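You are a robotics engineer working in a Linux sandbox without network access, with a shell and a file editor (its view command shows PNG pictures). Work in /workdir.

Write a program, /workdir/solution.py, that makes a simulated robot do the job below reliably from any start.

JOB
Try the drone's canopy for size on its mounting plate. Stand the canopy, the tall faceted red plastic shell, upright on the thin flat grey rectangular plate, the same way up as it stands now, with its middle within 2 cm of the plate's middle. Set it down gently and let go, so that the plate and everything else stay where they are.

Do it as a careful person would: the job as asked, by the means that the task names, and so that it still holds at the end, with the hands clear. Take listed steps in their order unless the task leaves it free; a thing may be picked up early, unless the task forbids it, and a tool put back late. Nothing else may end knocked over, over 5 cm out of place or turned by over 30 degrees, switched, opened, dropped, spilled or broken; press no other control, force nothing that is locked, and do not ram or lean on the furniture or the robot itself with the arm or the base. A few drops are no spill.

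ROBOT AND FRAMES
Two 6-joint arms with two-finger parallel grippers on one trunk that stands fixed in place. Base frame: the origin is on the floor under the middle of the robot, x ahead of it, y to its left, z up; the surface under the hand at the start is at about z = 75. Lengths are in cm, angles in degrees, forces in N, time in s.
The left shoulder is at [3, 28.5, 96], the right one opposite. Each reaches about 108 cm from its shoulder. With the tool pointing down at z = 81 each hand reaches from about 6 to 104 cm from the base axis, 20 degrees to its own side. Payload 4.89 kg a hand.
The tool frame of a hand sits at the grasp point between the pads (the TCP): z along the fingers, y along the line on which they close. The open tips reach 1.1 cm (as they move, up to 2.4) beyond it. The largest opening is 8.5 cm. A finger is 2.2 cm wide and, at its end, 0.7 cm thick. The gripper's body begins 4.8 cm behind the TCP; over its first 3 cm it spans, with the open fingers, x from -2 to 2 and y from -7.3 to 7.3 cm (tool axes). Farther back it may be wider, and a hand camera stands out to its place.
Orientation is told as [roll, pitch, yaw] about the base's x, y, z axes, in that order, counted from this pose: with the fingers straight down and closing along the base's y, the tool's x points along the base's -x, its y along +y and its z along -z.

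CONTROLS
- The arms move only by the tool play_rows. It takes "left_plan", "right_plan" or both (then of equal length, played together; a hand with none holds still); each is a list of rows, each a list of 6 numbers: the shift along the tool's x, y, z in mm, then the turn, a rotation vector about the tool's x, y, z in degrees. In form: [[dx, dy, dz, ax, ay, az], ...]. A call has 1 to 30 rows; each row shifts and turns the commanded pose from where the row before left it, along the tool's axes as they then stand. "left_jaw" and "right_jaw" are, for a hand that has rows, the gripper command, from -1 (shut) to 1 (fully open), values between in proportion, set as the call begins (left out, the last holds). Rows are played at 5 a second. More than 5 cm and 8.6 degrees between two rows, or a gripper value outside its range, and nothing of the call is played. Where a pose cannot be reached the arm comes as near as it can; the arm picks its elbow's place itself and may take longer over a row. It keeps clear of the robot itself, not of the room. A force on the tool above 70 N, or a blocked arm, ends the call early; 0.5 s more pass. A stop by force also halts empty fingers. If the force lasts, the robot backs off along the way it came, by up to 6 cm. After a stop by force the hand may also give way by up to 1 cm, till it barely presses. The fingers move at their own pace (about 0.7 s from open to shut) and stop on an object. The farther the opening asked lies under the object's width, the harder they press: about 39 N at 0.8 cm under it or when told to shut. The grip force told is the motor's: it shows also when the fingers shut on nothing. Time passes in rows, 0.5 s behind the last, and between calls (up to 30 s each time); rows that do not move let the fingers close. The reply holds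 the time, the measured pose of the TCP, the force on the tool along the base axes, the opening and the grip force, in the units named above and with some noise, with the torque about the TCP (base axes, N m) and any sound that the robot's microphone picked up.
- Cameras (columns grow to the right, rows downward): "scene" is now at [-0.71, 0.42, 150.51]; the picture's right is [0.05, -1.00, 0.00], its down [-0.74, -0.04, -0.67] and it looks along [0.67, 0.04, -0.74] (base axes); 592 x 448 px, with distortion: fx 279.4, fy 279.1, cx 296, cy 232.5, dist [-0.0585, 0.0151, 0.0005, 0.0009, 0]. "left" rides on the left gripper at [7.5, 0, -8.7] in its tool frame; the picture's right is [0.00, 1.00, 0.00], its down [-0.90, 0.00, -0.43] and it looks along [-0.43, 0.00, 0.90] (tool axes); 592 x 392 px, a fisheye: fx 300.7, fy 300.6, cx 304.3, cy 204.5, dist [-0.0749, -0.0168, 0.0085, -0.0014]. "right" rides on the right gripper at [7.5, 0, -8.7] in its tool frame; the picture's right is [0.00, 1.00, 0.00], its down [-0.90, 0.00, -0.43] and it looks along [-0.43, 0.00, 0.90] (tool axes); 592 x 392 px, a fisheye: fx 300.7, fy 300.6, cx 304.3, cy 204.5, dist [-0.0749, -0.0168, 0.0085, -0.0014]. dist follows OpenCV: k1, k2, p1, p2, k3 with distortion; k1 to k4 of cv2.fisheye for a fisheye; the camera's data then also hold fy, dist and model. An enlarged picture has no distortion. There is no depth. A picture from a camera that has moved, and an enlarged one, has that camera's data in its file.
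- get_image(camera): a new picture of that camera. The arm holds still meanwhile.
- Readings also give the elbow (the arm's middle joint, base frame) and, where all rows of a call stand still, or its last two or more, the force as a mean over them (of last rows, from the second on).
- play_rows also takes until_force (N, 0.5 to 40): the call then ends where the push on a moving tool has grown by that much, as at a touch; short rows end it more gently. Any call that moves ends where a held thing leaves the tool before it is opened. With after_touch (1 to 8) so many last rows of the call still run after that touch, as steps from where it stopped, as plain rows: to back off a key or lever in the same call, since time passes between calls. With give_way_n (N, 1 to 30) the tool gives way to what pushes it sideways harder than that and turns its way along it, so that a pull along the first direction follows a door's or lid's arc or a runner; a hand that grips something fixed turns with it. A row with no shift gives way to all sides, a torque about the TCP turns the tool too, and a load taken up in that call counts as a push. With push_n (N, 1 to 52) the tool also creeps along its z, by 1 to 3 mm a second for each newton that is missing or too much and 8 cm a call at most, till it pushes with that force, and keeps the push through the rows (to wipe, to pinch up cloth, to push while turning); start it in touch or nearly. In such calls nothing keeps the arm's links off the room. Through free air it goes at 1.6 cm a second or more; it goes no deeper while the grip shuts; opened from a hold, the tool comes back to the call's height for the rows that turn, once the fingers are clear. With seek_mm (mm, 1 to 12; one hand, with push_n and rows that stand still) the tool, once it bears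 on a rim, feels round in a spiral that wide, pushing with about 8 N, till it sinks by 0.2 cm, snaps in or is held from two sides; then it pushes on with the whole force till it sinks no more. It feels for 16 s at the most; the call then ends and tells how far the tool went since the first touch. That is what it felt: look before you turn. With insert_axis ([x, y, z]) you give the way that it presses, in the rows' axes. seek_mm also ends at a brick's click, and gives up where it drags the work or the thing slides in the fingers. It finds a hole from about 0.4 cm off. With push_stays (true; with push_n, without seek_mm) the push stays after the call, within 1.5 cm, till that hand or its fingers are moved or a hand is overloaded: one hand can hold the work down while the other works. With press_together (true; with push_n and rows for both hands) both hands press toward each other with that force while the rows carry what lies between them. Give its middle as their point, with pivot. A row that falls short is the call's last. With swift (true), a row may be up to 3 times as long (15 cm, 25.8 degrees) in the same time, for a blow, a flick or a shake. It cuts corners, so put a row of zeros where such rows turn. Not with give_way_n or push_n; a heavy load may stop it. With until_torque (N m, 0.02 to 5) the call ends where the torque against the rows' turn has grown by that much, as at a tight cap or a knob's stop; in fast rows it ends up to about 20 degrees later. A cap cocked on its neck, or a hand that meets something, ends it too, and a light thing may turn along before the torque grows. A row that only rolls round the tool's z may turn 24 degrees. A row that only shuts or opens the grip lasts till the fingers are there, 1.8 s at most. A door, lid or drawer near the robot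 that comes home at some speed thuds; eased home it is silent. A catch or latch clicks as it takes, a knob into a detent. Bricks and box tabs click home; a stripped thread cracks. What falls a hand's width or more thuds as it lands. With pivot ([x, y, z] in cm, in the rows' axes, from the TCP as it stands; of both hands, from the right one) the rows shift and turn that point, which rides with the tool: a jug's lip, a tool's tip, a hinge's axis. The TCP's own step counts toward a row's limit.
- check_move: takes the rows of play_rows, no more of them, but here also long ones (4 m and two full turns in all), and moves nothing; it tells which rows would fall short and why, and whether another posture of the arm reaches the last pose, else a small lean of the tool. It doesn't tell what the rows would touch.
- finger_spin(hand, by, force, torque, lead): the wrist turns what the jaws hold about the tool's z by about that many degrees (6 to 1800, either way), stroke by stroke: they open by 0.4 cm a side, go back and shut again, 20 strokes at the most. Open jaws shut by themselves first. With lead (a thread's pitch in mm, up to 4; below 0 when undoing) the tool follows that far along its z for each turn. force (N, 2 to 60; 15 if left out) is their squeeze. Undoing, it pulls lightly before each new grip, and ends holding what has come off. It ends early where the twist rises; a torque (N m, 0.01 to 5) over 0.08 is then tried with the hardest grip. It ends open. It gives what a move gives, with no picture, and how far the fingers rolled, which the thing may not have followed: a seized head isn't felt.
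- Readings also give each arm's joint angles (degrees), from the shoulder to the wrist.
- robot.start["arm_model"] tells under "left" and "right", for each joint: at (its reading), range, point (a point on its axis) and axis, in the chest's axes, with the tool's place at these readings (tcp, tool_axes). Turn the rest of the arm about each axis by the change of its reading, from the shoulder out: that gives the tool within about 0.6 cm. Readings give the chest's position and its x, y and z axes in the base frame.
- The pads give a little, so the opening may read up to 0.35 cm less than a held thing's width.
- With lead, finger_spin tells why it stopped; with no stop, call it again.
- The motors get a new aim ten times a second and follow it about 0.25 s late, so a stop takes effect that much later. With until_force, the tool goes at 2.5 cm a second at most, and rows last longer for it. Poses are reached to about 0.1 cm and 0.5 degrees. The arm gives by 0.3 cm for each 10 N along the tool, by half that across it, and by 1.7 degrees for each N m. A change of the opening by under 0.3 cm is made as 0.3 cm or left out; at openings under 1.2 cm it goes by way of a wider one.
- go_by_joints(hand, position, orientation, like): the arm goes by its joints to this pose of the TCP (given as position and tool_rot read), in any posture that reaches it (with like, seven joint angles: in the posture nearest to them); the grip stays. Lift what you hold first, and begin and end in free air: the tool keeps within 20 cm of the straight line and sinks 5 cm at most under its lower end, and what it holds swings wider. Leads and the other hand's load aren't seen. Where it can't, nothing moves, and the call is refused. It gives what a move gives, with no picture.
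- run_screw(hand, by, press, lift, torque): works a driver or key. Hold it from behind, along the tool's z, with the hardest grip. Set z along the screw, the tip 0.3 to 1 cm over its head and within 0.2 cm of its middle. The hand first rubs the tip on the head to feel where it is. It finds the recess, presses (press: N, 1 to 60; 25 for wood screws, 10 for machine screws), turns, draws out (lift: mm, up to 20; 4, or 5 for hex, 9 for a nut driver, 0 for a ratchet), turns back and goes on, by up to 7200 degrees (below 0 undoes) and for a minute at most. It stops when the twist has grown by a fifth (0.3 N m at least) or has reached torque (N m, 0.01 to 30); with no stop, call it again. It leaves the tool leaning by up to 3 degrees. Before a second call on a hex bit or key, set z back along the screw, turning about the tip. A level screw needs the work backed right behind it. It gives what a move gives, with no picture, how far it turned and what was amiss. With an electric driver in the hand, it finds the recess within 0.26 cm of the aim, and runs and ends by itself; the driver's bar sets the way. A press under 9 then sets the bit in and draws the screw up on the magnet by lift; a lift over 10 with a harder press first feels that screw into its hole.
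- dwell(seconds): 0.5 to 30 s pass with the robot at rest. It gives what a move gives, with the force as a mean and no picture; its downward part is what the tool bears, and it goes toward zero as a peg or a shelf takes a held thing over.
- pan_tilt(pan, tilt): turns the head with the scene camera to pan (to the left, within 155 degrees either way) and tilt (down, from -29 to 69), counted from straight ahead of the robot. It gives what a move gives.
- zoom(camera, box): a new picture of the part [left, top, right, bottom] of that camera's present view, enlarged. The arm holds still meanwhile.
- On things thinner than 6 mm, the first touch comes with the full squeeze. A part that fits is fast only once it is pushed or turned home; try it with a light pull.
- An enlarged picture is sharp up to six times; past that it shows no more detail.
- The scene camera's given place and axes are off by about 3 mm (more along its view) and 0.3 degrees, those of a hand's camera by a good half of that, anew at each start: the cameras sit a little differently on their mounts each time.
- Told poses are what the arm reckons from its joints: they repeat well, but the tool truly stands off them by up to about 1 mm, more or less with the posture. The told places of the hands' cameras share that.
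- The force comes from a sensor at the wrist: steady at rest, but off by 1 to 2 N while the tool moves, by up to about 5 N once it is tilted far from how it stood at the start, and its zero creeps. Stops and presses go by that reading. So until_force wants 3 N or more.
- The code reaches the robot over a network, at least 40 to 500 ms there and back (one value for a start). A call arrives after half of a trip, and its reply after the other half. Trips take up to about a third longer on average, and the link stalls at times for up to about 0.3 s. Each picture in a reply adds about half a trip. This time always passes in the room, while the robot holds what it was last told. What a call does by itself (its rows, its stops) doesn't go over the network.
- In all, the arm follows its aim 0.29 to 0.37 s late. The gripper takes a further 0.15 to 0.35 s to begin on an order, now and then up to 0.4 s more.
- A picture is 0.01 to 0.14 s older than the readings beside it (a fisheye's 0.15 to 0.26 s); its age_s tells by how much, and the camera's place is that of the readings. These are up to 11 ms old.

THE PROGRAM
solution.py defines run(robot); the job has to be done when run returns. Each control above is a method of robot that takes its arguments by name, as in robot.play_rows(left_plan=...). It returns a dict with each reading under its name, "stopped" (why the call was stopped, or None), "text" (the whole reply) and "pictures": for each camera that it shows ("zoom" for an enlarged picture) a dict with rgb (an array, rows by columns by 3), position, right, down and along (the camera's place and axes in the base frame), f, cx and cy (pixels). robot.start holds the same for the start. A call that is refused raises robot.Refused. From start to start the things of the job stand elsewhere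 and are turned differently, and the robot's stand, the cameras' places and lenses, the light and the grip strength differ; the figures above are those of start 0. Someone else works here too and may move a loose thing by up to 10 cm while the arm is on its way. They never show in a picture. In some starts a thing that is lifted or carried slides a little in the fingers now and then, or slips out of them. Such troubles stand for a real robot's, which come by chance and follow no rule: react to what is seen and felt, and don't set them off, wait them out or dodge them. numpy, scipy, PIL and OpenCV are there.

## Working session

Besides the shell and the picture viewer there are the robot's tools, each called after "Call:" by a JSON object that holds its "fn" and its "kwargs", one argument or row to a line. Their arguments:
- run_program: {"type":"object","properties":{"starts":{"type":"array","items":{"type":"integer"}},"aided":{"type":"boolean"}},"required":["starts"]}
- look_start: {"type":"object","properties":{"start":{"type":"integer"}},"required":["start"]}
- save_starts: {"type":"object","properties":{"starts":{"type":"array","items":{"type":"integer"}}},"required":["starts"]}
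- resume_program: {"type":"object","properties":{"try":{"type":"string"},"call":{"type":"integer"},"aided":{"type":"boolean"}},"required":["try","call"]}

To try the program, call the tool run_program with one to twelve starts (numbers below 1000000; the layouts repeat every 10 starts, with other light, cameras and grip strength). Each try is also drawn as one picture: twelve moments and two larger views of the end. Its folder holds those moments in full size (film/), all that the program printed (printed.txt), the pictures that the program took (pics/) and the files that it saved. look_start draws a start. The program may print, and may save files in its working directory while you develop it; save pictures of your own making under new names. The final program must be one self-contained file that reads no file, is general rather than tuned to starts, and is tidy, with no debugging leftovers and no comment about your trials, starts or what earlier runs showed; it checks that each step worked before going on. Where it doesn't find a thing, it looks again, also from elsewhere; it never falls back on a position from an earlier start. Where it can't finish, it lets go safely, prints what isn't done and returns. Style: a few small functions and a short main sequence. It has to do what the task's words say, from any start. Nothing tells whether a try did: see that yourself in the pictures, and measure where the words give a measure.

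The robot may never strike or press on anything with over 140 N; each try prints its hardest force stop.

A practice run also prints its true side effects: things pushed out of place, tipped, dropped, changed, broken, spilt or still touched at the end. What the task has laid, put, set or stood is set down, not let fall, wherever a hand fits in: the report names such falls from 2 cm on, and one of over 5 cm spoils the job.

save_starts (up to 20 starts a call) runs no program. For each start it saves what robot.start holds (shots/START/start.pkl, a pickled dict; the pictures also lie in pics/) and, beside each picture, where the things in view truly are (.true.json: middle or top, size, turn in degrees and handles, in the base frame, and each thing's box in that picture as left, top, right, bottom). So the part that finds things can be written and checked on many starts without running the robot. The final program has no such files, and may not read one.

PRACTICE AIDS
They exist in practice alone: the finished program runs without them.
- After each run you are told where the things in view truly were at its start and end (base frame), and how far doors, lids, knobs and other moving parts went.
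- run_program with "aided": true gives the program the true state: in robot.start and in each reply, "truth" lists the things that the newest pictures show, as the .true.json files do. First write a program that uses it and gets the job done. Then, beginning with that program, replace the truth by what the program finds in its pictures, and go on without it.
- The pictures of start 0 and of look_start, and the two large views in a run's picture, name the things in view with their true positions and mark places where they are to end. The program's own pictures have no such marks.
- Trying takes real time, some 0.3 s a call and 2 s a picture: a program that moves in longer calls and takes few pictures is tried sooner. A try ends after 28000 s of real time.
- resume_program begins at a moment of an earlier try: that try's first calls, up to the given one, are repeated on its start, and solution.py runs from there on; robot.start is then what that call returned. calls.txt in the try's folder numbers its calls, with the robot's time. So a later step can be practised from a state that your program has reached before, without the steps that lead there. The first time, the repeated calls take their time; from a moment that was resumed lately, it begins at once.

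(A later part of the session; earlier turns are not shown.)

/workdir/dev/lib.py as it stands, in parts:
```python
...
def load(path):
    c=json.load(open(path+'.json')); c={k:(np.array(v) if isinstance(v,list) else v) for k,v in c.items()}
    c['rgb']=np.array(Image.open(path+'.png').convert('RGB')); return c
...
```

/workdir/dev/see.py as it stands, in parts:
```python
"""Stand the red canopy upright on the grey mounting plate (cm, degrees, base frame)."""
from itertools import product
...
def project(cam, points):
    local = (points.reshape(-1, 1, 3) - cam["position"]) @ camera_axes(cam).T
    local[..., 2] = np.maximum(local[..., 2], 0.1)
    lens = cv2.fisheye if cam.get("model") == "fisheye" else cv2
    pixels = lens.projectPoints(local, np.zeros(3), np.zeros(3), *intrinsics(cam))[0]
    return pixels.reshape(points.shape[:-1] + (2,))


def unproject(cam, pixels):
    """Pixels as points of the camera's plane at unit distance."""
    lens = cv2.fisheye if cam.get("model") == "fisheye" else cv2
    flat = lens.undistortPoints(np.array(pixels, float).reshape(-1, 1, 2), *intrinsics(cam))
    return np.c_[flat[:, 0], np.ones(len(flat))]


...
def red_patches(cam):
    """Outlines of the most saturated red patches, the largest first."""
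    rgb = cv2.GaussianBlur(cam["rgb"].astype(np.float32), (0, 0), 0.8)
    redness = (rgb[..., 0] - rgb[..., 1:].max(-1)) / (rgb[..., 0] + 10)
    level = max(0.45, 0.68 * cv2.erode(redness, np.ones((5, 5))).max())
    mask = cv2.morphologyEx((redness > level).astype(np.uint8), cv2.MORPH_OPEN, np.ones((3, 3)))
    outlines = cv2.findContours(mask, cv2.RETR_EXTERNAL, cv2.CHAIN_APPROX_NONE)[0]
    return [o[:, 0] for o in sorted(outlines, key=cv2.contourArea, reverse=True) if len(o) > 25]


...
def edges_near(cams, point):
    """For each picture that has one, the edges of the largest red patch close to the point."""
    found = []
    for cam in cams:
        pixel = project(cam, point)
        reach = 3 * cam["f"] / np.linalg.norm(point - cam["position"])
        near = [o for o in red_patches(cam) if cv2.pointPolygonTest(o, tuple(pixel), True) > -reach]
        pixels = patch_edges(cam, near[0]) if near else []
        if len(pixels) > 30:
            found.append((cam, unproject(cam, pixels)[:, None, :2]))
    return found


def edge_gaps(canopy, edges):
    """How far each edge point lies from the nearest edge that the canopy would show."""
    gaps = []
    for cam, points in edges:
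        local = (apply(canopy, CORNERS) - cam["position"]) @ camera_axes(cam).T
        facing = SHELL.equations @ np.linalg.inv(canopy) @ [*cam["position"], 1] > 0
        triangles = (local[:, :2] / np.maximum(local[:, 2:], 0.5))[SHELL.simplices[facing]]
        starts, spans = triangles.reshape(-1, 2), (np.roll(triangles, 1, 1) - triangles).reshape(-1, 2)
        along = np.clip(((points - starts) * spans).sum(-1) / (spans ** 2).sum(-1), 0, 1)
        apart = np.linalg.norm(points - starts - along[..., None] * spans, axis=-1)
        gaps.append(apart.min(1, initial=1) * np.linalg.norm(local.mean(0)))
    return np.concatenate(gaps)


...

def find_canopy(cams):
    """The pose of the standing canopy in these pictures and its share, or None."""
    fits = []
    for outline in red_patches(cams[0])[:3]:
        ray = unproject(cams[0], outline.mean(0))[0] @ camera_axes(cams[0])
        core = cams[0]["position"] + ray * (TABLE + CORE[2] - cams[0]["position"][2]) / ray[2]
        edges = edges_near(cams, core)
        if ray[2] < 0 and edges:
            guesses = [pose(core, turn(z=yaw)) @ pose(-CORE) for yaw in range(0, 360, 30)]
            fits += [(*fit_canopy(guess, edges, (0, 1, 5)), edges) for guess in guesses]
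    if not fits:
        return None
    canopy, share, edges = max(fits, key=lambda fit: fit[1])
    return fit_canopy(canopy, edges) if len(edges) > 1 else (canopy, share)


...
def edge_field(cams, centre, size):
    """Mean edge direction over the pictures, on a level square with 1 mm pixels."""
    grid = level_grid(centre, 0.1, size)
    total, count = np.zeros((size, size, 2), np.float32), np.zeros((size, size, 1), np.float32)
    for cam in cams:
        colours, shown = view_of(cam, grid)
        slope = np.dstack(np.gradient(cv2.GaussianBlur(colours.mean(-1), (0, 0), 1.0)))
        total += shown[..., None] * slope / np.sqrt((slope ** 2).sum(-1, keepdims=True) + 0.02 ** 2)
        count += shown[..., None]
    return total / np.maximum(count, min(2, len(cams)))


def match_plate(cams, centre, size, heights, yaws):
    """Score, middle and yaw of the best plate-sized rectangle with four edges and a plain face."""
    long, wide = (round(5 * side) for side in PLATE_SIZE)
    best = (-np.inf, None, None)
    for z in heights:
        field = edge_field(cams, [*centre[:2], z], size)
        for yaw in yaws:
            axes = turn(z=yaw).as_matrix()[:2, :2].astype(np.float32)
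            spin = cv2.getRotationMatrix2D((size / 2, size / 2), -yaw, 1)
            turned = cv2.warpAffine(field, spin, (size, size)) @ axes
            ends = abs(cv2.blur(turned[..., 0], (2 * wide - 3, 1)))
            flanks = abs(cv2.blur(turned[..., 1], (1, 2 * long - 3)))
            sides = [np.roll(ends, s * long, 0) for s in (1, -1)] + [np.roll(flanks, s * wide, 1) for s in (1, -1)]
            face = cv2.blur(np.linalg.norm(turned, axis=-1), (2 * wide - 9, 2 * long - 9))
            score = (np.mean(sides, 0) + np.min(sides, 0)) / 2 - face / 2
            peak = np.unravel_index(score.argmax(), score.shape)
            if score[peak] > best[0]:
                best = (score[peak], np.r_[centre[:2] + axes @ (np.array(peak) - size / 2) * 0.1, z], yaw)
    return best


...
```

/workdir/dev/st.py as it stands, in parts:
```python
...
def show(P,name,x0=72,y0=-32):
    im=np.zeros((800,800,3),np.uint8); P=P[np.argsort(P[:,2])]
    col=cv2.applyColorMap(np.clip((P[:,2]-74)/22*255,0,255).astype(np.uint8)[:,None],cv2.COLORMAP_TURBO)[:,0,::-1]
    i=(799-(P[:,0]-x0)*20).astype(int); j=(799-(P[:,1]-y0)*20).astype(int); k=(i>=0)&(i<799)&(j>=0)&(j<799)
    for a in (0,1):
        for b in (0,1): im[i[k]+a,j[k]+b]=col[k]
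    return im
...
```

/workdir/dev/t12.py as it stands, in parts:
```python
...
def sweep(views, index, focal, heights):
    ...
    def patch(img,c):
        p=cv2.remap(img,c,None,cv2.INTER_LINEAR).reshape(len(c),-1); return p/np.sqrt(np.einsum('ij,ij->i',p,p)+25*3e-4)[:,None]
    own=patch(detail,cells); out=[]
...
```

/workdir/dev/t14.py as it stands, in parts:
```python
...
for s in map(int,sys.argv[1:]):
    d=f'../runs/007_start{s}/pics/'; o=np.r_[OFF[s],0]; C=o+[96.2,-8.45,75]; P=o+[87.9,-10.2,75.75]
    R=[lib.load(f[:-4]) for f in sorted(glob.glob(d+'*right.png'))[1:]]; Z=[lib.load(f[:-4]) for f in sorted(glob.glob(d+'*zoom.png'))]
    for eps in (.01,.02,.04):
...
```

View /workdir/pics/m.png

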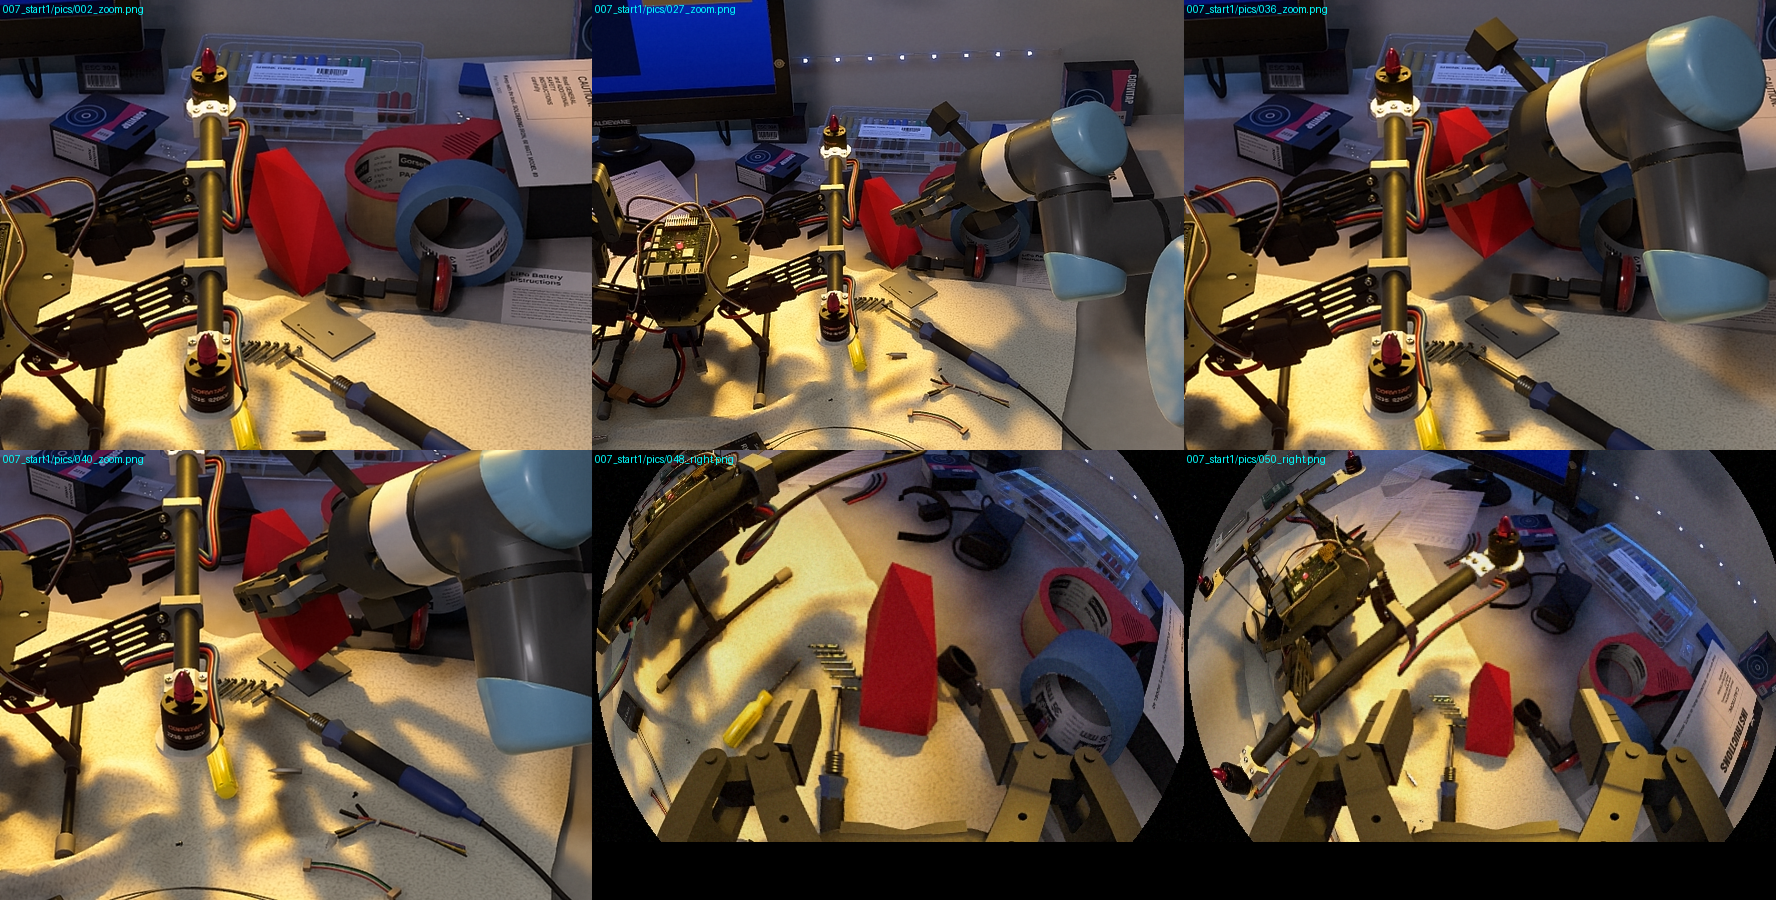

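```bash
cd /workdir; python3 - <<'EOF'
import json,glob
for f in sorted(glob.glob('shots/0/pics/*true.json')):
    d=json.load(open(f)); d=d if isinstance(d,list) else d.get('things',d)
    for t in d:
        c=t.get('centre') or t.get('top')
        if c and abs(c[0]-90)<14 and abs(c[1]+11)<12: print(f[-20:],{k:v for k,v in t.items() if k!='box'})
EOF
python3 - <<'EOF'
import pickle
s=pickle.load(open('/workdir/shots/0/start.pkl','rb')); print(s.keys()); print({k:(v if k!='rgb' else v.shape) for k,v in s['pictures']['scene'].items()})
for k in range(20):
    s=pickle.load(open(f'/workdir/shots/{k}/start.pkl','rb')); print(k,s['right_position'],s['right_tool_rot'],s['left_position'],[v for n,v in s.items() if 'head' in n])
EOF
```

```text
s/000_left.true.json {'name': 'red printed canopy', 'centre': [96.2, -8.4, 79.7], 'size': [8.1, 7.6, 9.4], 'yaw': -90.0, 'tilt': 0, 'foot_top_z': [75.0, 84.4]}
s/000_left.true.json {'name': 'grey mounting plate', 'centre': [87.9, -10.2, 75.6], 'size': [6.0, 4.4, 0.2], 'yaw': -142.0, 'tilt': 1, 'foot_top_z': [75.5, 75.8]}
/000_right.true.json {'name': 'red printed canopy', 'centre': [96.2, -8.4, 79.7], 'size': [8.1, 7.6, 9.4], 'yaw': -90.0, 'tilt': 0, 'foot_top_z': [75.0, 84.4]}
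/000_right.true.json {'name': 'grey mounting plate', 'centre': [87.9, -10.2, 75.6], 'size': [6.0, 4.4, 0.2], 'yaw': -142.0, 'tilt': 1, 'foot_top_z': [75.5, 75.8]}
/000_scene.true.json {'name': 'red printed canopy', 'centre': [96.2, -8.4, 79.7], 'size': [8.1, 7.6, 9.4], 'yaw': -90.0, 'tilt': 0, 'foot_top_z': [75.0, 84.4]}
/000_scene.true.json {'name': 'grey mounting plate', 'centre': [87.9, -10.2, 75.6], 'size': [6.0, 4.4, 0.2], 'yaw': -142.0, 'tilt': 1, 'foot_top_z': [75.5, 75.8]}
dict_keys(['stopped', 'text', 't', 'left_position', 'left_tool_rot', 'left_force', 'left_torque', 'left_finger_gap', 'left_gripper_force', 'left_joint angles', 'left_elbow', 'right_position', 'right_tool_rot', 'right_force', 'right_torque', 'right_finger_gap', 'right_gripper_force', 'right_joint angles', 'right_elbow', 'chest position', 'chest axes', 'head pan, tilt', 'pictures', 'arm_model'])
{'position': array([ -0.71,   0.42, 150.51]), 'right': array([ 0.0535, -0.9986,  0.    ]), 'down': array([-0.7397, -0.0396, -0.6718]), 'along': array([ 0.6708,  0.0359, -0.7408]), 'f': 279.4, 'cx': 296.0, 'cy': 232.5, 'fy': 279.1, 'dist': array([-0.0585,  0.0151,  0.0005,  0.0009,  0.    ]), 'model': 'radial', 'age_s': 0.031, 'rgb': (448, 592, 3)}
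0 [64.82, -37.77, 96.17] [0.0, 0.0, 0.0] [53.25, 17.58, 95.72] [[3.1, 47.8]]
1 [56.9, -24.5, 106.48] [0.0, 0.0, 0.0] [63.93, 26.22, 103.3] [[-4.0, 34.8]]
2 [53.07, -26.47, 101.44] [0.0, 0.0, 0.0] [63.96, 23.06, 106.64] [[8.0, 30.0]]
3 [54.25, -28.86, 100.76] [0.0, 0.1, 0.0] [66.12, 19.65, 96.42] [[1.1, 52.8]]
4 [61.68, -34.26, 98.72] [0.0, 0.0, 0.0] [57.99, 24.4, 102.96] [[8.4, 36.8]]
5 [71.79, -27.92, 97.74] [0.0, 0.0, 0.0] [51.68, 21.67, 98.22] [[14.0, 30.2]]
6 [67.9, -35.29, 103.03] [-0.2, -0.1, 0.0] [62.34, 21.15, 105.22] [[12.0, 54.3]]
7 [54.14, -25.41, 106.11] [-0.1, 0.1, -0.1] [57.41, 20.69, 96.52] [[5.2, 25.5]]
8 [62.24, -29.25, 96.8] [0.0, 0.0, 0.0] [50.55, 24.23, 103.39] [[-12.4, 50.2]]
9 [65.87, -35.27, 103.48] [-0.2, -0.1, 0.0] [64.2, 26.53, 98.48] [[-5.9, 46.6]]
10 [66.73, -43.95, 101.12] [0.0, 0.0, 0.0] [65.89, 14.77, 103.4] [[-8.9, 29.6]]
11 [60.64, -24.73, 102.41] [0.0, 0.0, -0.2] [53.19, 17.66, 104.26] [[17.2, 51.8]]
12 [62.47, -31.99, 99.61] [0.0, 0.0, 0.0] [67.13, 18.62, 97.66] [[-13.5, 40.5]]
13 [51.34, -29.86, 98.52] [-0.1, 0.0, 0.0] [71.49, 20.99, 97.44] [[14.3, 45.9]]
14 [61.52, -34.36, 104.85] [0.0, 0.0, -0.1] [58.39, 23.67, 106.67] [[-2.3, 33.3]]
15 [64.4, -25.23, 99.6] [0.0, 0.0, 0.0] [58.78, 23.51, 100.21] [[-1.8, 37.3]]
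16 [50.72, -33.47, 95.88] [0.0, 0.0, 0.0] [60.76, 16.31, 99.35] [[11.8, 50.6]]
17 [51.86, -21.31, 99.87] [0.0, 0.0, 0.0] [55.7, 27.22, 101.15] [[-10.9, 47.3]]
18 [52.68, -19.21, 97.83] [0.0, 0.0, -0.1] [64.52, 28.14, 96.69] [[15.0, 32.7]]
19 [49.59, -26.13, 105.13] [0.0, 0.0, 0.0] [57.76, 14.87, 97.86] [[1.0, 48.3]]
```

```bash
cd /workdir/dev; cat > t15.py <<'EOF'
import pickle
from see import *
OFF={0:(0,0),3:(0,0),6:(0,0),9:(0,0),1:(5,5),4:(5,5),7:(5,5),2:(0,5),5:(0,5),8:(0,5)}
for k in range(20):
    c=pickle.load(open(f'/workdir/shots/{k}/start.pkl','rb'))['pictures']['scene']; C=np.r_[OFF[k%10],0]+[96.2,-8.45,79]
    u=project(c,C); print(k,[(int(cv2.contourArea(o)),int(np.linalg.norm(o.mean(0)-u))) for o in red_patches(c)])
EOF
python3 t15.py; grep -A4 STOP ../runs/007_start7/log.txt | head -12 | cut -c1-200
```

```text
0 [(280, 1)]
1 [(241, 4), (80, 108), (31, 101)]
2 [(244, 2), (55, 108)]
3 [(271, 3), (64, 110)]
4 [(392, 3), (96, 128), (44, 292)]
5 [(342, 1)]
6 [(263, 1), (53, 107)]
7 [(203, 3)]
8 [(367, 2), (117, 130)]
9 [(315, 2), (105, 329), (99, 121)]
10 [(321, 2), (118, 129), (60, 294)]
11 [(233, 2)]
12 [(288, 3), (110, 122), (41, 114)]
13 [(274, 1), (63, 107)]
14 [(358, 2), (117, 132), (54, 296)]
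15 [(269, 4), (82, 118)]
16 [(271, 2), (60, 112)]
17 [(359, 3), (110, 128)]
18 [(282, 4), (67, 114)]
19 [(348, 3), (96, 122)]
STOP stopped in row 4 (right hand): the held thing left the tool; the commanded pose is now the measured one
go [102.7  -2.3  83.6] err [ 0.07 -0.01  0.05] 0.2 F [-0.3, -0.8, 0.0] gap 3.04 0.0 t 36.7 []
up ([101.4, -1.6, 79.8], -100.0, 2) ([92.9, -5.2, 75.6], -142.0)
go [93.5 -3.6 83.6] err [0.06 0.01 0.64] 0.8 F [3.8, -0.2, 10.5] gap 1.78 43.8 t 41.5 []
over ([92.3, -2.5, 80.0], -110.0, 10) ([87.4, -7.2, 76.4], -123.0)
STOP stopped in row 3 (right hand): the force on the tool changed by as much as was asked; the commanded pose now lies on the row's line, as far along as the tool got
go [93.5 -3.6 80.1] err [0.03 0.   4.32] 0.3 F [0.1, -0.5, 3.8] gap 1.68 43.3 t 43.0 []
down ([92.3, -2.4, 80.1], -114.0, 14) ([87.2, -7.2, 76.4], -124.0)
open ([93.3, -2.7, 79.7], -101.0, 0) ([87.4, -7.2, 76.2], -127.0)
go [88.6 -8.7 90. ] err [-0.08  0.   -0.18] 0.4 F [-0.6, -0.5, -0.4] gap 7.03 0.2 t 49.9 []
```

```bash
cd /workdir/dev; cat > core.py <<'EOF'
"""Stand the red canopy upright on the grey mounting plate (cm, degrees, base frame)."""
import cv2
import numpy as np
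from numpy.linalg import inv, norm
from scipy.optimize import differential_evolution, least_squares
from scipy.spatial import ConvexHull, cKDTree
from scipy.spatial.transform import Rotation

TABLE = 75.0
SAFE_HEIGHT = TABLE + 24
PLATE_SIZE = (6.0, 4.4)
# The canopy in its own frame, whose origin lies on its foot, right under its middle.
CORNERS = np.array([[4.28, 0.18, 9.35], [3.21, -1.99, 9.36], [-0.28, -2.35, 6.3],
                    [3.85, 1.87, 4.97], [-2.64, 2.69, 0.0], [-3.6, -2.11, 1.16],
                    [-2.2, -3.03, 0.03], [2.53, -2.8, 0.15], [1.99, 1.72, 0.02]])
SHELL = ConvexHull(CORNERS)
MIDDLE = np.array([0.0, 0.0, 4.7])
CENTROID = np.array([0.8, -0.5, 3.1])
GRIP_POINT = np.array([1.9, -0.28, 4.8])  # between two nearly parallel facets that face along y
GRIP_WIDTH, OPEN_GAP, SQUEEZE_GAP = 4.9, 7.3, 3.8
STAND_OFF = 9.0
# Ways in which the canopy may move, as indices into (x, y, z, roll, pitch, yaw).
ANY_WAY, STANDING, BETWEEN_PADS = [0, 1, 2, 3, 4, 5], [0, 1, 5], [0, 2, 4]
ATTEMPTS = 6


class Trouble(Exception):
    """A step did not work; the message tells what was seen or felt."""


# ---------------------------------------------------------------- poses and cameras

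def turn(x=0, y=0, z=0):
    return Rotation.from_euler("xyz", [x, y, z], degrees=True)


def pose(position=(0, 0, 0), rotation=Rotation.identity()):
    matrix = np.eye(4)
    matrix[:3, :3], matrix[:3, 3] = rotation.as_matrix(), position
    return matrix


def apply(matrix, points):
    return points @ matrix[..., :3, :3].swapaxes(-1, -2) + matrix[..., None, :3, 3]


def at_height(matrix, z):
    return pose([0, 0, z - matrix[2, 3]]) @ matrix


def glide(start, goal, steps):
    """Evenly spaced poses on the straight way from start to goal, both included."""
    shares = np.linspace(0, 1, steps + 1)[:, None]
    swing = Rotation.from_matrix(goal[:3, :3] @ start[:3, :3].T).as_rotvec()
    poses = start + shares[..., None] * (goal - start)
    poses[:, :3, :3] = Rotation.from_rotvec(shares * swing).as_matrix() @ start[:3, :3]
    return poses


def camera_axes(cam):
    return np.array([cam["right"], cam["down"], cam["along"]], float)


def on_hand(cam):
    return cam.get("model") == "fisheye"


def intrinsics(cam):
    matrix = np.array([[cam["f"], 0, cam["cx"]], [0, cam.get("fy", cam["f"]), cam["cy"]], [0, 0, 1]])
    return matrix, np.array(cam.get("dist", np.zeros(4)), float)


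def project(cam, points):
    local = (points.reshape(-1, 1, 3) - cam["position"]) @ camera_axes(cam).T
    local[..., 2] = np.maximum(local[..., 2], 0.1)
    lens = cv2.fisheye if on_hand(cam) else cv2
    pixels = lens.projectPoints(local, np.zeros(3), np.zeros(3), *intrinsics(cam))[0]
    return pixels.reshape(points.shape[:-1] + (2,))


def unproject(cam, pixels):
    """Pixels as points of the camera's plane at unit distance."""
    lens = cv2.fisheye if on_hand(cam) else cv2
    return lens.undistortPoints(np.array(pixels, float).reshape(-1, 1, 2), *intrinsics(cam))


def point_at(cam, pixel, z):
    ray = np.append(unproject(cam, pixel), 1) @ camera_axes(cam)
    return cam["position"] + ray * (z - cam["position"][2]) / min(ray[2], -0.01)


def level_view(cam, centre, step, size):
    """Log colours on a level square (rows along x, columns along y), and where the picture shows it."""
    offsets = (np.mgrid[:size, :size].transpose(1, 2, 0) - size / 2) * step
    pixels = project(cam, np.dstack([offsets, np.zeros((size, size))]) + centre).astype(np.float32)
    shown = ((pixels > 2) & (pixels < np.array(cam["rgb"].shape[1::-1]) - 3)).all(-1)
    if on_hand(cam):
        across, down = np.moveaxis((pixels - [cam["cx"], cam["cy"]]) / cam["f"], -1, 0)
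        fingers = (down > 0.55) | (down > 0.1) & (abs(across) > 0.24)
        shown &= (np.hypot(across, down) < 0.93) & ~fingers
    colours = cv2.remap(cam["rgb"], pixels, None, cv2.INTER_CUBIC).astype(np.float32)
    return np.log(cv2.GaussianBlur(colours, (0, 0), 0.7) + 25), shown[..., None]


# ---------------------------------------------------------------- seeing the canopy

def red_patches(cam):
    """Outlines of the most saturated red patches, the largest first."""
    rgb = cv2.GaussianBlur(cam["rgb"].astype(np.float32), (0, 0), 0.8)
    redness = (rgb[..., 0] - rgb[..., 1:].max(-1)) / (rgb[..., 0] + 10)
    level = max(0.45, 0.68 * cv2.erode(redness, np.ones((5, 5))).max())
    mask = cv2.morphologyEx((redness > level).astype(np.uint8), cv2.MORPH_OPEN, np.ones((3, 3)))
    outlines = cv2.findContours(mask, cv2.RETR_EXTERNAL, cv2.CHAIN_APPROX_NONE)[0]
    return [o[:, 0] for o in sorted(outlines, key=cv2.contourArea, reverse=True) if len(o) > 25]


def patch_edges(cam, outline):
    """Pixels on a patch's rim and ridges, but none at the hand's palm or its soft shadow."""
    rgb = cam["rgb"].astype(np.float32)
    region = cv2.dilate(cv2.fillPoly(np.zeros(rgb.shape[:2], np.uint8), [outline], 1), np.ones((7, 7)))
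    fine, coarse = (np.array(np.gradient(cv2.GaussianBlur(rgb, (0, 0), blur), axis=(1, 0))) for blur in (1.3, 4))
    if on_hand(cam):
        region[int(cam["cy"] + 0.52 * cam["f"]):] = 0
        region &= norm(fine, axis=(0, 3)) > 1.7 * norm(coarse, axis=(0, 3))
    pixels = np.argwhere(cv2.Canny(*np.int16(fine * 100), 170, 300, L2gradient=True) * region)[:, ::-1]
    return pixels[::max(1, len(pixels) // 150)]


def edges_near(cams, point):
    """For each picture that has one, the edges of the largest red patch close to the point."""
    found = []
    for cam in cams:
        pixel, reach = tuple(project(cam, point)), 3 * cam["f"] / norm(point - cam["position"])
        near = [o for o in red_patches(cam) if cv2.pointPolygonTest(o, pixel, True) > -reach]
        pixels = patch_edges(cam, near[0]) if near else []
        if len(pixels) > 30:
            found.append((cam, unproject(cam, pixels)))
    return found


def edge_gaps(canopy, edges):
    """How far each edge point lies from the nearest edge that the canopy would show."""
    gaps = []
    for cam, points in edges:
        local = (apply(canopy, CORNERS) - cam["position"]) @ camera_axes(cam).T
        facing = SHELL.equations @ inv(canopy) @ [*cam["position"], 1] > 0
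        triangles = (local[:, :2] / np.maximum(local[:, 2:], 0.5))[SHELL.simplices[facing]]
        starts, spans = triangles.reshape(-1, 2), (np.roll(triangles, 1, 1) - triangles).reshape(-1, 2)
        along = np.clip(((points - starts) * spans).sum(-1) / (spans ** 2).sum(-1), 0, 1)
        apart = norm(points - starts - along[..., None] * spans, axis=-1)
        gaps.append(apart.min(1, initial=1) * norm(local.mean(0)))
    return np.concatenate(gaps)


def fit_canopy(guess, edges, freedom):
    """The share of the edges that the best pose near the guess explains, and that pose."""
    def moved(values):
        change = values @ np.eye(6)[freedom]
        return guess @ pose(CENTROID + change[:3], Rotation.from_rotvec(change[3:] / 4)) @ pose(-CENTROID)

    if not edges:
        return 0.0, guess
    values = np.zeros(len(freedom))
    for scale in (0.4, 0.08):
        values = least_squares(lambda v: edge_gaps(moved(v), edges), values,
                               loss="cauchy", f_scale=scale, max_nfev=25).x
    return np.mean(edge_gaps(moved(values), edges) < 0.2), moved(values)


def find_canopy(cams):
    """The pose of the standing canopy in these pictures, or None."""
    for outline in red_patches(cams[-1])[:3]:
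        centre = point_at(cams[-1], outline.mean(0), TABLE + CENTROID[2])
        edges = edges_near(cams, centre)
        guesses = [pose(centre, turn(z=yaw)) @ pose(-CENTROID) for yaw in range(0, 360, 30)]
        share, canopy = max((fit_canopy(guess, edges, STANDING) for guess in guesses), key=lambda fit: fit[0])
        if len(edges) > 1:
            share, canopy = fit_canopy(canopy, edges, ANY_WAY)
        NOTE("find_canopy", share, len(edges), canopy)
        if share > 0.75 and 2 * len(edges) > len(cams):
            return canopy
    return None


def track_canopy(cam, expected, freedom):
    """The canopy's pose in a picture, and how far its corners are from where they were expected."""
    share, canopy = fit_canopy(expected, edges_near([cam], apply(expected, CENTROID)[0]), freedom)
    NOTE("track", share, canopy, norm(apply(canopy - expected, CORNERS), axis=1).max())
    if share < 0.55:
        raise Trouble("the canopy is not seen where it should be")
    return canopy, norm(apply(canopy - expected, CORNERS), axis=1).max()


# ---------------------------------------------------------------- seeing the plate

def edge_field(cams, centre, size):
    """Mean edge direction over the pictures, on a level square with 1 mm pixels."""
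    total, count = 0, 0
    for cam in cams:
        colours, shown = level_view(cam, centre, 0.1, size)
        slope = np.dstack(np.gradient(cv2.GaussianBlur(colours.mean(-1), (0, 0), 1.0)))
        total += shown * slope / np.sqrt((slope ** 2).sum(-1, keepdims=True) + 0.03 ** 2)
        count += shown
    return np.float32(total / np.maximum(count, min(2, len(cams))))


def match_plate(cams, centre, size, heights, yaws):
    """Score, middle and yaw of the best plate-sized rectangle with four edges and a plain face."""
    long, wide = (round(5 * side) for side in PLATE_SIZE)
    matches = []
    for z in heights:
        field = edge_field(cams, [*centre[:2], z], size)
        for yaw in yaws:
            axes = np.float32(turn(z=yaw).as_matrix()[:2, :2])
            turned = cv2.warpAffine(field, cv2.getRotationMatrix2D((size / 2, size / 2), -yaw, 1), (size, size)) @ axes
            ends = abs(cv2.blur(turned[..., 0], (2 * wide - 3, 1)))
            flanks = abs(cv2.blur(turned[..., 1], (1, 2 * long - 3)))
            sides = [np.roll(ends, s * long, 0) for s in (1, -1)] + [np.roll(flanks, s * wide, 1) for s in (1, -1)]
            face = cv2.blur(norm(turned, axis=-1), (2 * wide - 9, 2 * long - 9))
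            score = (np.mean(sides, 0) + np.min(sides, 0)) / 2 - face
            peak = np.array(np.unravel_index(score.argmax(), score.shape))
            matches.append((score.max(), np.append(centre[:2] + axes @ (peak - size / 2) * 0.1, z), yaw))
    return max(matches, key=lambda match: match[0])


def find_plate(cams, centre):
    """The middle of the plate's top, if the pictures show the whole plate, else None."""
    heights = TABLE + np.arange(-0.4, 2.1, 0.15) if len(cams) > 1 else [centre[2]]
    _, middle, yaw = match_plate(cams, centre, 560, heights[len(heights) // 4::5], range(0, 180, 4))
    score, middle, _ = match_plate(cams, middle, 110, heights, range(yaw - 4, yaw + 5))
    NOTE("plate", len(cams), score, middle, _)
    return middle if score > 0.29 else None


# ---------------------------------------------------------------- seeing what is in the way

def sweep_edges(view, others, heights):
    """The edge points of one levelled view, each at the height where the other views agree with it."""
    def patches(image, cells):
        values = cv2.remap(image, np.float32(cells), None, cv2.INTER_LINEAR).reshape(len(cells), -1)
        return values / np.sqrt(np.einsum("ij,ij->i", values, values) + 0.0075)[:, None]

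    origin, detail, edges, focal = view
    middle = len(detail) / 2
    cells = np.float32(edges[:, None, ::-1] + np.mgrid[-2:3, -2:3].reshape(2, -1).T)
    own, scores = patches(detail, cells), []
    for z in heights:
        matches = []
        for place, image, _, _ in others:
            scale = float((origin[2] - z) / (place[2] - z))
            shift = middle * (1 - scale) + focal * (origin - place)[1::-1] / (place[2] - z)
            matches.append(np.einsum("ij,ij->i", own, patches(image, cells * scale + np.float32(shift))))
        scores.append(np.sort(matches, 0)[1:].mean(0))
    z, best = heights[np.argmax(scores, 0)], np.max(scores, 0)
    rival = np.where(abs(heights[:, None] - z) > 1.3, scores, 0).max(0)
    points = np.c_[origin[:2] + (edges - middle) / focal * (origin[2] - z)[:, None], z]
    return points[(best > 0.4) & (rival < best - 0.1)]


def edge_cloud(cams, centre, focal=280, size=560):
    """Points on the edges of the things around the centre that several views confirm."""
    views = []
    for cam in cams:
        origin = cam["position"]
        colours, shown = level_view(cam, origin - [0, 0, 1], 1 / focal, size)
        edges = np.argwhere(cv2.Canny(np.uint8((colours - 3.2) * 100), 20, 40, L2gradient=True) * shown[..., 0])
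        near = norm(origin[:2] + (edges - size / 2) / focal * (origin[2] - centre[2] - 7) - centre[:2], axis=1) < 24
        views.append((origin, (colours - cv2.GaussianBlur(colours, (0, 0), 2.5)) * shown, edges[near][::2], focal))
    heights = np.arange(TABLE - 1, SAFE_HEIGHT, 0.25)
    clouds = [sweep_edges(view, views[:i] + views[i + 1:], heights) for i, view in enumerate(views)]
    points = np.vstack(clouds)
    points = points[sum(cKDTree(cloud).query(points)[0] < 0.35 for cloud in clouds) >= 3]
    return points[cKDTree(points).query(points, 14)[0][:, -1] < 1.2]


# ---------------------------------------------------------------- planning the way

def hand_balls(gap):
    """The hand with its wrist and camera as balls (x, y, z, radius) in the tool's frame."""
    finger = [(x, gap / 2 + 0.5, z, 0.75) for x in (-0.45, 0.45) for z in (1.3, 0.2, -1)]
    finger += [(0, gap / 2 + 1.4, -2.4, 1.4), (0, gap / 2 + 1.9, -4.2, 1.5),
               (0, 3.5, -6, 1.9), (0, 5.8, -6.3, 1.3), (0, 5.8, -8.3, 1.3)]
    body = [(0, 0, -7, 2.2), (0, 0, -10.5, 4), (0, 0, -14, 4), (0, 0, -18, 4.3), (0, 0, -22, 4.3),
            (0, 0, -25, 6), (-9, 0, -24, 8), (7.5, 0, -8.7, 2.4)]
    return np.vstack([finger, np.multiply(finger, [1, -1, 1, 1]), body])


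def canopy_gaps(canopy, points):
    """How far the points lie outside the canopy."""
    planes = SHELL.equations @ inv(canopy)
    return (planes[..., :3] @ points.T + planes[..., 3:]).max(-2)


def way_out(tool):
    """From a grip, the tool's poses back along the fingers and then up."""
    back = tool @ pose([0, 0, -STAND_OFF])
    return [tool, back, at_height(back, SAFE_HEIGHT)]


def make_route(canopy, plate, choice):
    """The tool's pose on the canopy, and the canopy's poses from where it stands to the plate."""
    tilt, lift, bow, yaw, *offset = choice
    end = pose(plate + [*offset, 0], turn(z=np.degrees(np.arctan2(canopy[1, 0], canopy[0, 0])) + yaw))
    over = at_height(end, canopy[2, 3] + lift)
    raised = at_height(canopy, over[2, 3])
    aside = np.cross([0, 0, 1], (over - raised)[:3, 3])
    midway = pose(bow * aside / max(norm(aside), 4)) @ glide(raised, over, 2)[1]
    return pose(GRIP_POINT, turn(180, -tilt)), [canopy, raised, midway, over, end]


def clearances(grip, route, obstacles, low_points):
    """The least room that the canopy and the hand have on each leg of a route."""
    def hand_room(tools, gap):
        balls = hand_balls(gap)
        return (obstacles.query(apply(tools, balls[:, :3]))[0] - balls[:, 3]).min()

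    rooms = []
    for start, goal in zip(route, route[1:]):
        leg = glide(start, goal, 6)
        rooms += [canopy_gaps(leg, low_points).min(initial=5), hand_room(leg @ grip, GRIP_WIDTH)]
    for tool, back, above in (way_out(route[0] @ grip), way_out(route[-1] @ grip)):
        rooms += [hand_room(np.vstack([glide(tool, back, 7), glide(back, above, 9)]), OPEN_GAP)]
    return np.array(rooms)


def plan_route(canopy, plate, cloud):
    """The grip and route with the most room around them that end close to the plate's middle."""
    cloud = np.unique((cloud[cloud[:, 2] > plate[2] + 0.6] / 0.2).round() * 0.2, axis=0)
    cloud = cloud[canopy_gaps(canopy, cloud) > 0.5]
    middle = (canopy[:3, 3] + plate) / 2
    low_points = cloud[(norm((cloud - middle)[:, :2], axis=1) < norm(plate - middle) + 6) & (cloud[:, 2] < TABLE + 16)]
    obstacles = cKDTree(cloud)

    def cost(choice):
        rooms = clearances(*make_route(canopy, plate, choice), obstacles, low_points)
        _, lift, bow, yaw, *offset = choice
        return np.exp(-rooms / 0.4).sum() + 0.15 * (norm(offset) / 1.2) ** 4 + 0.01 * (lift + bow ** 2 + (yaw / 10) ** 2)

    bounds = [(40, 50), (2, 4.6), (-3, 3), (-35, 35), (-1.3, 1.3), (-1.3, 1.3)]
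    choice = differential_evolution(cost, bounds, maxiter=25, popsize=10, seed=0, polish=False).x
    grip, route = make_route(canopy, plate, choice)
    NOTE("plan", choice, clearances(grip, route, obstacles, low_points), len(cloud), len(low_points))
    if clearances(grip, route, obstacles, low_points).min() < -0.3:
        raise Trouble("no clear way to the plate is seen")
    return grip, route


# ---------------------------------------------------------------- the arm

class Hand:
    """One arm, moved along straight lines that end at an unexpected touch."""

    def __init__(self, robot, side):
        self.robot, self.side, self.reply = robot, side, robot.start

    def read(self, name):
        return self.reply[f"{self.side}_{name}"]

    def tool(self):
        return pose(self.read("position"), turn(*self.read("tool_rot")) * turn(y=180))

    def holds(self):
        return abs(self.read("finger_gap") - GRIP_WIDTH) < 0.7 and self.read("gripper_force") > 10

    def picture(self):
        self.reply = self.robot.get_image(camera=self.side)
        return self.reply["pictures"][self.side]

    def play(self, rows, **options):
        self.reply = self.robot.play_rows(**{f"{self.side}_plan": rows}, **options)
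        return self.reply["stopped"]

    def set_gap(self, gap):
        self.play([[0] * 6] * 6, **{f"{self.side}_jaw": gap / 4.25 - 1})

    def feel_to(self, goal, step, force):
        """Go toward a pose in steps of this length; tell why the arm stopped early, if it did."""
        change = inv(self.tool()) @ goal
        angle = np.degrees(Rotation.from_matrix(change[:3, :3]).magnitude())
        poses = glide(self.tool(), goal, 1 + int(max(norm(change[:3, 3]) / step, angle / 6)))
        steps = inv(poses[:-1]) @ poses[1:]
        rows = np.c_[10 * steps[:, :3, 3], Rotation.from_matrix(steps[:, :3, :3]).as_rotvec(degrees=True)].tolist()
        for first in range(0, len(rows), 30):
            if self.play(rows[first:first + 30], until_force=force):
                break
        return self.reply["stopped"]

    def move(self, *goals, step=2.5, force=10):
        for goal in goals:
            stopped = self.feel_to(goal, step, force)
            if stopped or norm((self.tool() - goal)[:3, 3]) > 0.7:
                raise Trouble(stopped or "the arm falls short of its goal")


# ---------------------------------------------------------------- the job

def head_zoom(robot, point):
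    cam = robot.get_image(camera="scene")["pictures"]["scene"]
    size = np.array([100, 76])
    corner = np.clip(project(cam, point) - size / 2, 0, cam["rgb"].shape[1::-1] - size).astype(int)
    return robot.zoom(camera="scene", box=[*corner.tolist(), *(corner + size).tolist()])["pictures"]["zoom"]


def spot_canopy(robot):
    """The canopy's rough pose, from the head, which turns until it is found."""
    for pan, tilt in [(0, 40), (-30, 40), (30, 40), (0, 60)]:
        robot.pan_tilt(pan=pan, tilt=tilt)
        cam = robot.get_image(camera="scene")["pictures"]["scene"]
        for outline in red_patches(cam)[:3]:
            canopy = find_canopy([head_zoom(robot, point_at(cam, outline.mean(0), TABLE + MIDDLE[2]))])
            if canopy is not None:
                return canopy
    raise Trouble("the standing canopy is not found")


def survey(hand, canopy, spread):
    """Pictures of the canopy's surroundings from a ring of places above its near side."""
    inward = 1 if hand.side == "right" else -1
    frame = pose([*canopy[:2, 3], SAFE_HEIGHT], turn(z=45 * inward))
    cams = []
    for angle in np.radians(range(60, 361, 50)):
        place = [-6 + 10 * spread * (np.cos(angle) - 1), inward * (7 * spread * np.sin(angle) - 2), 0]
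        hand.move(frame @ pose(place, turn(180, -35)))
        cams.append(hand.picture())
    return cams


def stands_on(canopy, plate):
    apart = norm((apply(canopy, MIDDLE)[0] - plate)[:2])
    NOTE("stands_on", apart, canopy[2, 3] - plate[2], np.degrees(np.arccos(canopy[2, 2])))
    return apart < 1.75 and abs(canopy[2, 3] - plate[2]) < 0.6 and canopy[2, 2] > np.cos(np.radians(7))


def grasp(hand, canopy, grip):
    """Take the canopy; return its pose in the tool's frame."""
    tool, back, above = way_out(canopy @ grip)
    hand.set_gap(OPEN_GAP)
    hand.move(above)
    for goal, step, force in ((back, 2.5, 8), (tool, 1, 5)):
        hand.move(goal, step=step, force=force)
        if track_canopy(hand.picture(), canopy, STANDING)[1] > 0.7:
            raise Trouble("the canopy has moved")
    hand.set_gap(SQUEEZE_GAP)
    canopy, shift = track_canopy(hand.picture(), canopy, ANY_WAY)
    if not hand.holds() or shift > 1.5:
        raise Trouble("the canopy does not sit in the fingers as planned")
    return inv(hand.tool()) @ canopy


def check_load(hand, held, plate):
    """The canopy's present pose in the tool's frame, given that it is still held and the plate is in place."""
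    cam = hand.picture()
    canopy, slide = track_canopy(cam, hand.tool() @ held, BETWEEN_PADS)
    if not hand.holds() or slide > 1.5:
        raise Trouble("the canopy has slipped")
    seen = find_plate([head_zoom(hand.robot, plate)], plate)
    if seen is not None and norm(seen - plate) > 2.5:
        raise Trouble("the plate has moved")
    return inv(hand.tool()) @ canopy


def touch_down(hand):
    return hand.feel_to(at_height(hand.tool(), TABLE + GRIP_POINT[2] - 1.5), step=0.2, force=3)


def carry(hand, held, route, plate):
    """Bring the canopy down onto the plate, or else back over the spot where it stood."""
    passed = []
    try:
        for stop in route[1:-1]:
            hand.move(stop @ inv(held), step=1, force=6)
            passed.insert(0, stop)
            held = check_load(hand, held, plate)
        touch_down(hand)
        NOTE("landed", (hand.tool() @ held)[2, 3] - plate[2])
        if not hand.holds() or abs((hand.tool() @ held)[2, 3] - plate[2]) > 0.7:
            raise Trouble("the canopy has not come to rest at the plate's height")
    except Trouble:
        if hand.holds():
            hand.move(*[stop @ inv(held) for stop in passed], step=1)
        raise
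    hand.set_gap(OPEN_GAP)


def withdraw(hand):
    """Set down whatever is still held, let go and rise clear of everything."""
    if hand.holds():
        touch_down(hand)
    hand.set_gap(OPEN_GAP)
    if hand.tool()[2, 3] < TABLE + 14:
        hand.feel_to(way_out(hand.tool())[1], step=1, force=10)
    hand.feel_to(at_height(hand.tool(), max(SAFE_HEIGHT, hand.tool()[2, 3])), step=2.5, force=10)


def run(robot):
    canopy = spot_canopy(robot)
    hand = Hand(robot, "right" if canopy[1, 0] > 0 else "left")
    withdraw(hand)
    plate = None
    for attempt in range(ATTEMPTS):
        try:
            cams = survey(hand, canopy, 1)
            seen = find_canopy(cams)
            if seen is None:
                canopy = spot_canopy(robot)
                raise Trouble("the canopy is not seen clearly")
            canopy = seen
            seen = find_plate(cams, canopy[:3, 3])
            if seen is not None:
                plate = seen
            elif plate is None or norm(plate - canopy[:3, 3]) > 6.5:
                raise Trouble("the plate is not found")
            if stands_on(canopy, plate):
                print("Done: the canopy stands on the plate.")
                return
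            grip, route = plan_route(canopy, plate, edge_cloud(cams, (canopy[:3, 3] + plate) / 2))
            carry(hand, grasp(hand, canopy, grip), route, plate)
            canopy = route[-1]
        except Trouble as trouble:
            print(f"Trying again: {trouble}.")
        withdraw(hand)
    print("Not done: the canopy does not stand on the plate.")
EOF
cat > shim.py <<'EOF'


import time as _time
_LOG = []
def _fmt(a):
    if isinstance(a, np.ndarray) and a.shape == (4, 4):
        return f"{a[:3,3].round(2)} {Rotation.from_matrix(a[:3,:3]).as_euler('xyz',degrees=True).round(1)}"
    if isinstance(a, (float, np.floating)): return f"{a:.2f}"
    if isinstance(a, np.ndarray): return np.array2string(a.round(2), max_line_width=200, suppress_small=True)
    return str(a)
def NOTE(*a):
    _LOG.append(' '.join(map(_fmt, a)))
    if __name__ == 'offline': print(_LOG[-1])
class _Spy:
    def __init__(s, r): s.r = r; s.start = r.start; s.Refused = r.Refused; s.n = 0; s.last = {}
    def __getattr__(s, name):
        def f(**k):
            o = getattr(s.r, name)(**k); s.n += 1
            if name == 'play_rows' and (o['stopped'] or o['right_position'][2] < 95):
                NOTE(' ', s.n, 't', o['t'], o['right_position'], 'F', o['right_force'], 'gap', o['right_finger_gap'], o['right_gripper_force'], (o['stopped'] or '')[:75])
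            for t in o.get('truth', []):
                v = (t.get('centre'), t.get('yaw'), t.get('tilt'))
                if t['name'] in s.last and s.last[t['name']] != v: NOTE('    truth', s.n, t['name'], *v)
                s.last[t['name']] = v
            return o
        return f
_run = run
def run(robot):
    import builtins
    pr = builtins.print
    builtins.print = lambda *a: (NOTE('PRINT', *a), pr(*a))
    t = _time.process_time()
    try: _run(_Spy(robot))
    finally:
        builtins.print = pr
        NOTE('cpu', _time.process_time() - t)
        open('log.txt', 'w').write('\n'.join(_LOG) + '\n')
EOF
cat > build.sh <<'EOF'
#!/bin/sh
# dev: core + logging shim ; final: core without NOTE lines
cd /workdir
if [ "$1" = final ]; then grep -v '^ *NOTE(' dev/core.py > solution.py; else cat dev/core.py dev/shim.py > solution.py; fi
cat dev/core.py dev/shim.py > dev/offline.py
EOF
chmod +x build.sh; ./build.sh
cat > t16.py <<'EOF'
import sys,glob,time,lib
from offline import *
OFF={0:(0,0),3:(0,0),6:(0,0),9:(0,0),1:(5,5),4:(5,5),7:(5,5),2:(0,5),5:(0,5),8:(0,5)}
for s in map(int,sys.argv[1:]):
    d=f'../runs/007_start{s}/pics/'; print(s,OFF[s])
    R=[lib.load(f[:-4]) for f in sorted(glob.glob(d+'*right.png'))[1:]]; Z=[lib.load(f[:-4]) for f in sorted(glob.glob(d+'*zoom.png'))]
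    cams=R[:3]+R[4:7]+R[3:4]; t=[time.process_time()]
    find_canopy(Z[:1]); t.append(time.process_time())
    c=find_canopy(cams); t.append(time.process_time()); p=find_plate(cams,c[:3,3]); t.append(time.process_time())
    cl=edge_cloud(cams,(c[:3,3]+p)/2); t.append(time.process_time()); plan_route(c,p,cl); t.append(time.process_time())
    np.savez(f'/tmp/sc{s}.npz',c=c,p=p,cl=cl)
    for z in Z: find_plate([z],p)
    track_canopy(R[7],c,STANDING); track_canopy(R[8],c,STANDING); track_canopy(R[9],c,ANY_WAY)
    print(np.diff(t).round(1))
EOF
(python3 t16.py 1 3 > /tmp/a 2>&1 & python3 t16.py 5 6 > /tmp/b 2>&1; wait); cat /tmp/a /tmp/b
```

```text
1 (5, 5)
find_canopy 0.92 1 [102.14  -3.24  75.  ] [ 0.   0.  45.3]
find_canopy 0.95 7 [101.39  -3.53  74.98] [ 0.3  1.1 45.1]
plate 7 0.46 [93.03 -5.28 75.65] 36
plan [ 40.49   2.13   2.86 -33.74  -1.3   -0.99] [-0.8  -0.2  -0.94 -0.16 -0.68 -0.16 -0.27  1.16  0.22  0.86] 8158 1955
Traceback (most recent call last):
  File "/workdir/dev/t16.py", line 10, in <module>
    cl=edge_cloud(cams,(c[:3,3]+p)/2); t.append(time.process_time()); plan_route(c,p,cl); t.append(time.process_time())
                                                                      ~~~~~~~~~~^^^^^^^^
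  File "/workdir/dev/offline.py", line 344, in plan_route
    raise Trouble("no clear way to the plate is seen")
offline.Trouble: no clear way to the plate is seen
5 (0, 5)
find_canopy 0.94 1 [95.37 -3.67 75.  ] [ 0.   0.  44.1]
find_canopy 0.91 7 [95.78 -3.28 75.11] [ 0.6  0.8 45.3]
plate 7 0.43 [87.42 -5.04 75.65] 36
plan [40.43  3.09 -0.37 18.01 -0.99  0.73] [-0.98 -0.22 -0.98 -0.22  0.22  1.49  0.28  1.31  0.09  0.98] 5240 1254
Traceback (most recent call last):
  File "/workdir/dev/t16.py", line 10, in <module>
    cl=edge_cloud(cams,(c[:3,3]+p)/2); t.append(time.process_time()); plan_route(c,p,cl); t.append(time.process_time())
                                                                      ~~~~~~~~~~^^^^^^^^
  File "/workdir/dev/offline.py", line 344, in plan_route
    raise Trouble("no clear way to the plate is seen")
offline.Trouble: no clear way to the plate is seen
```

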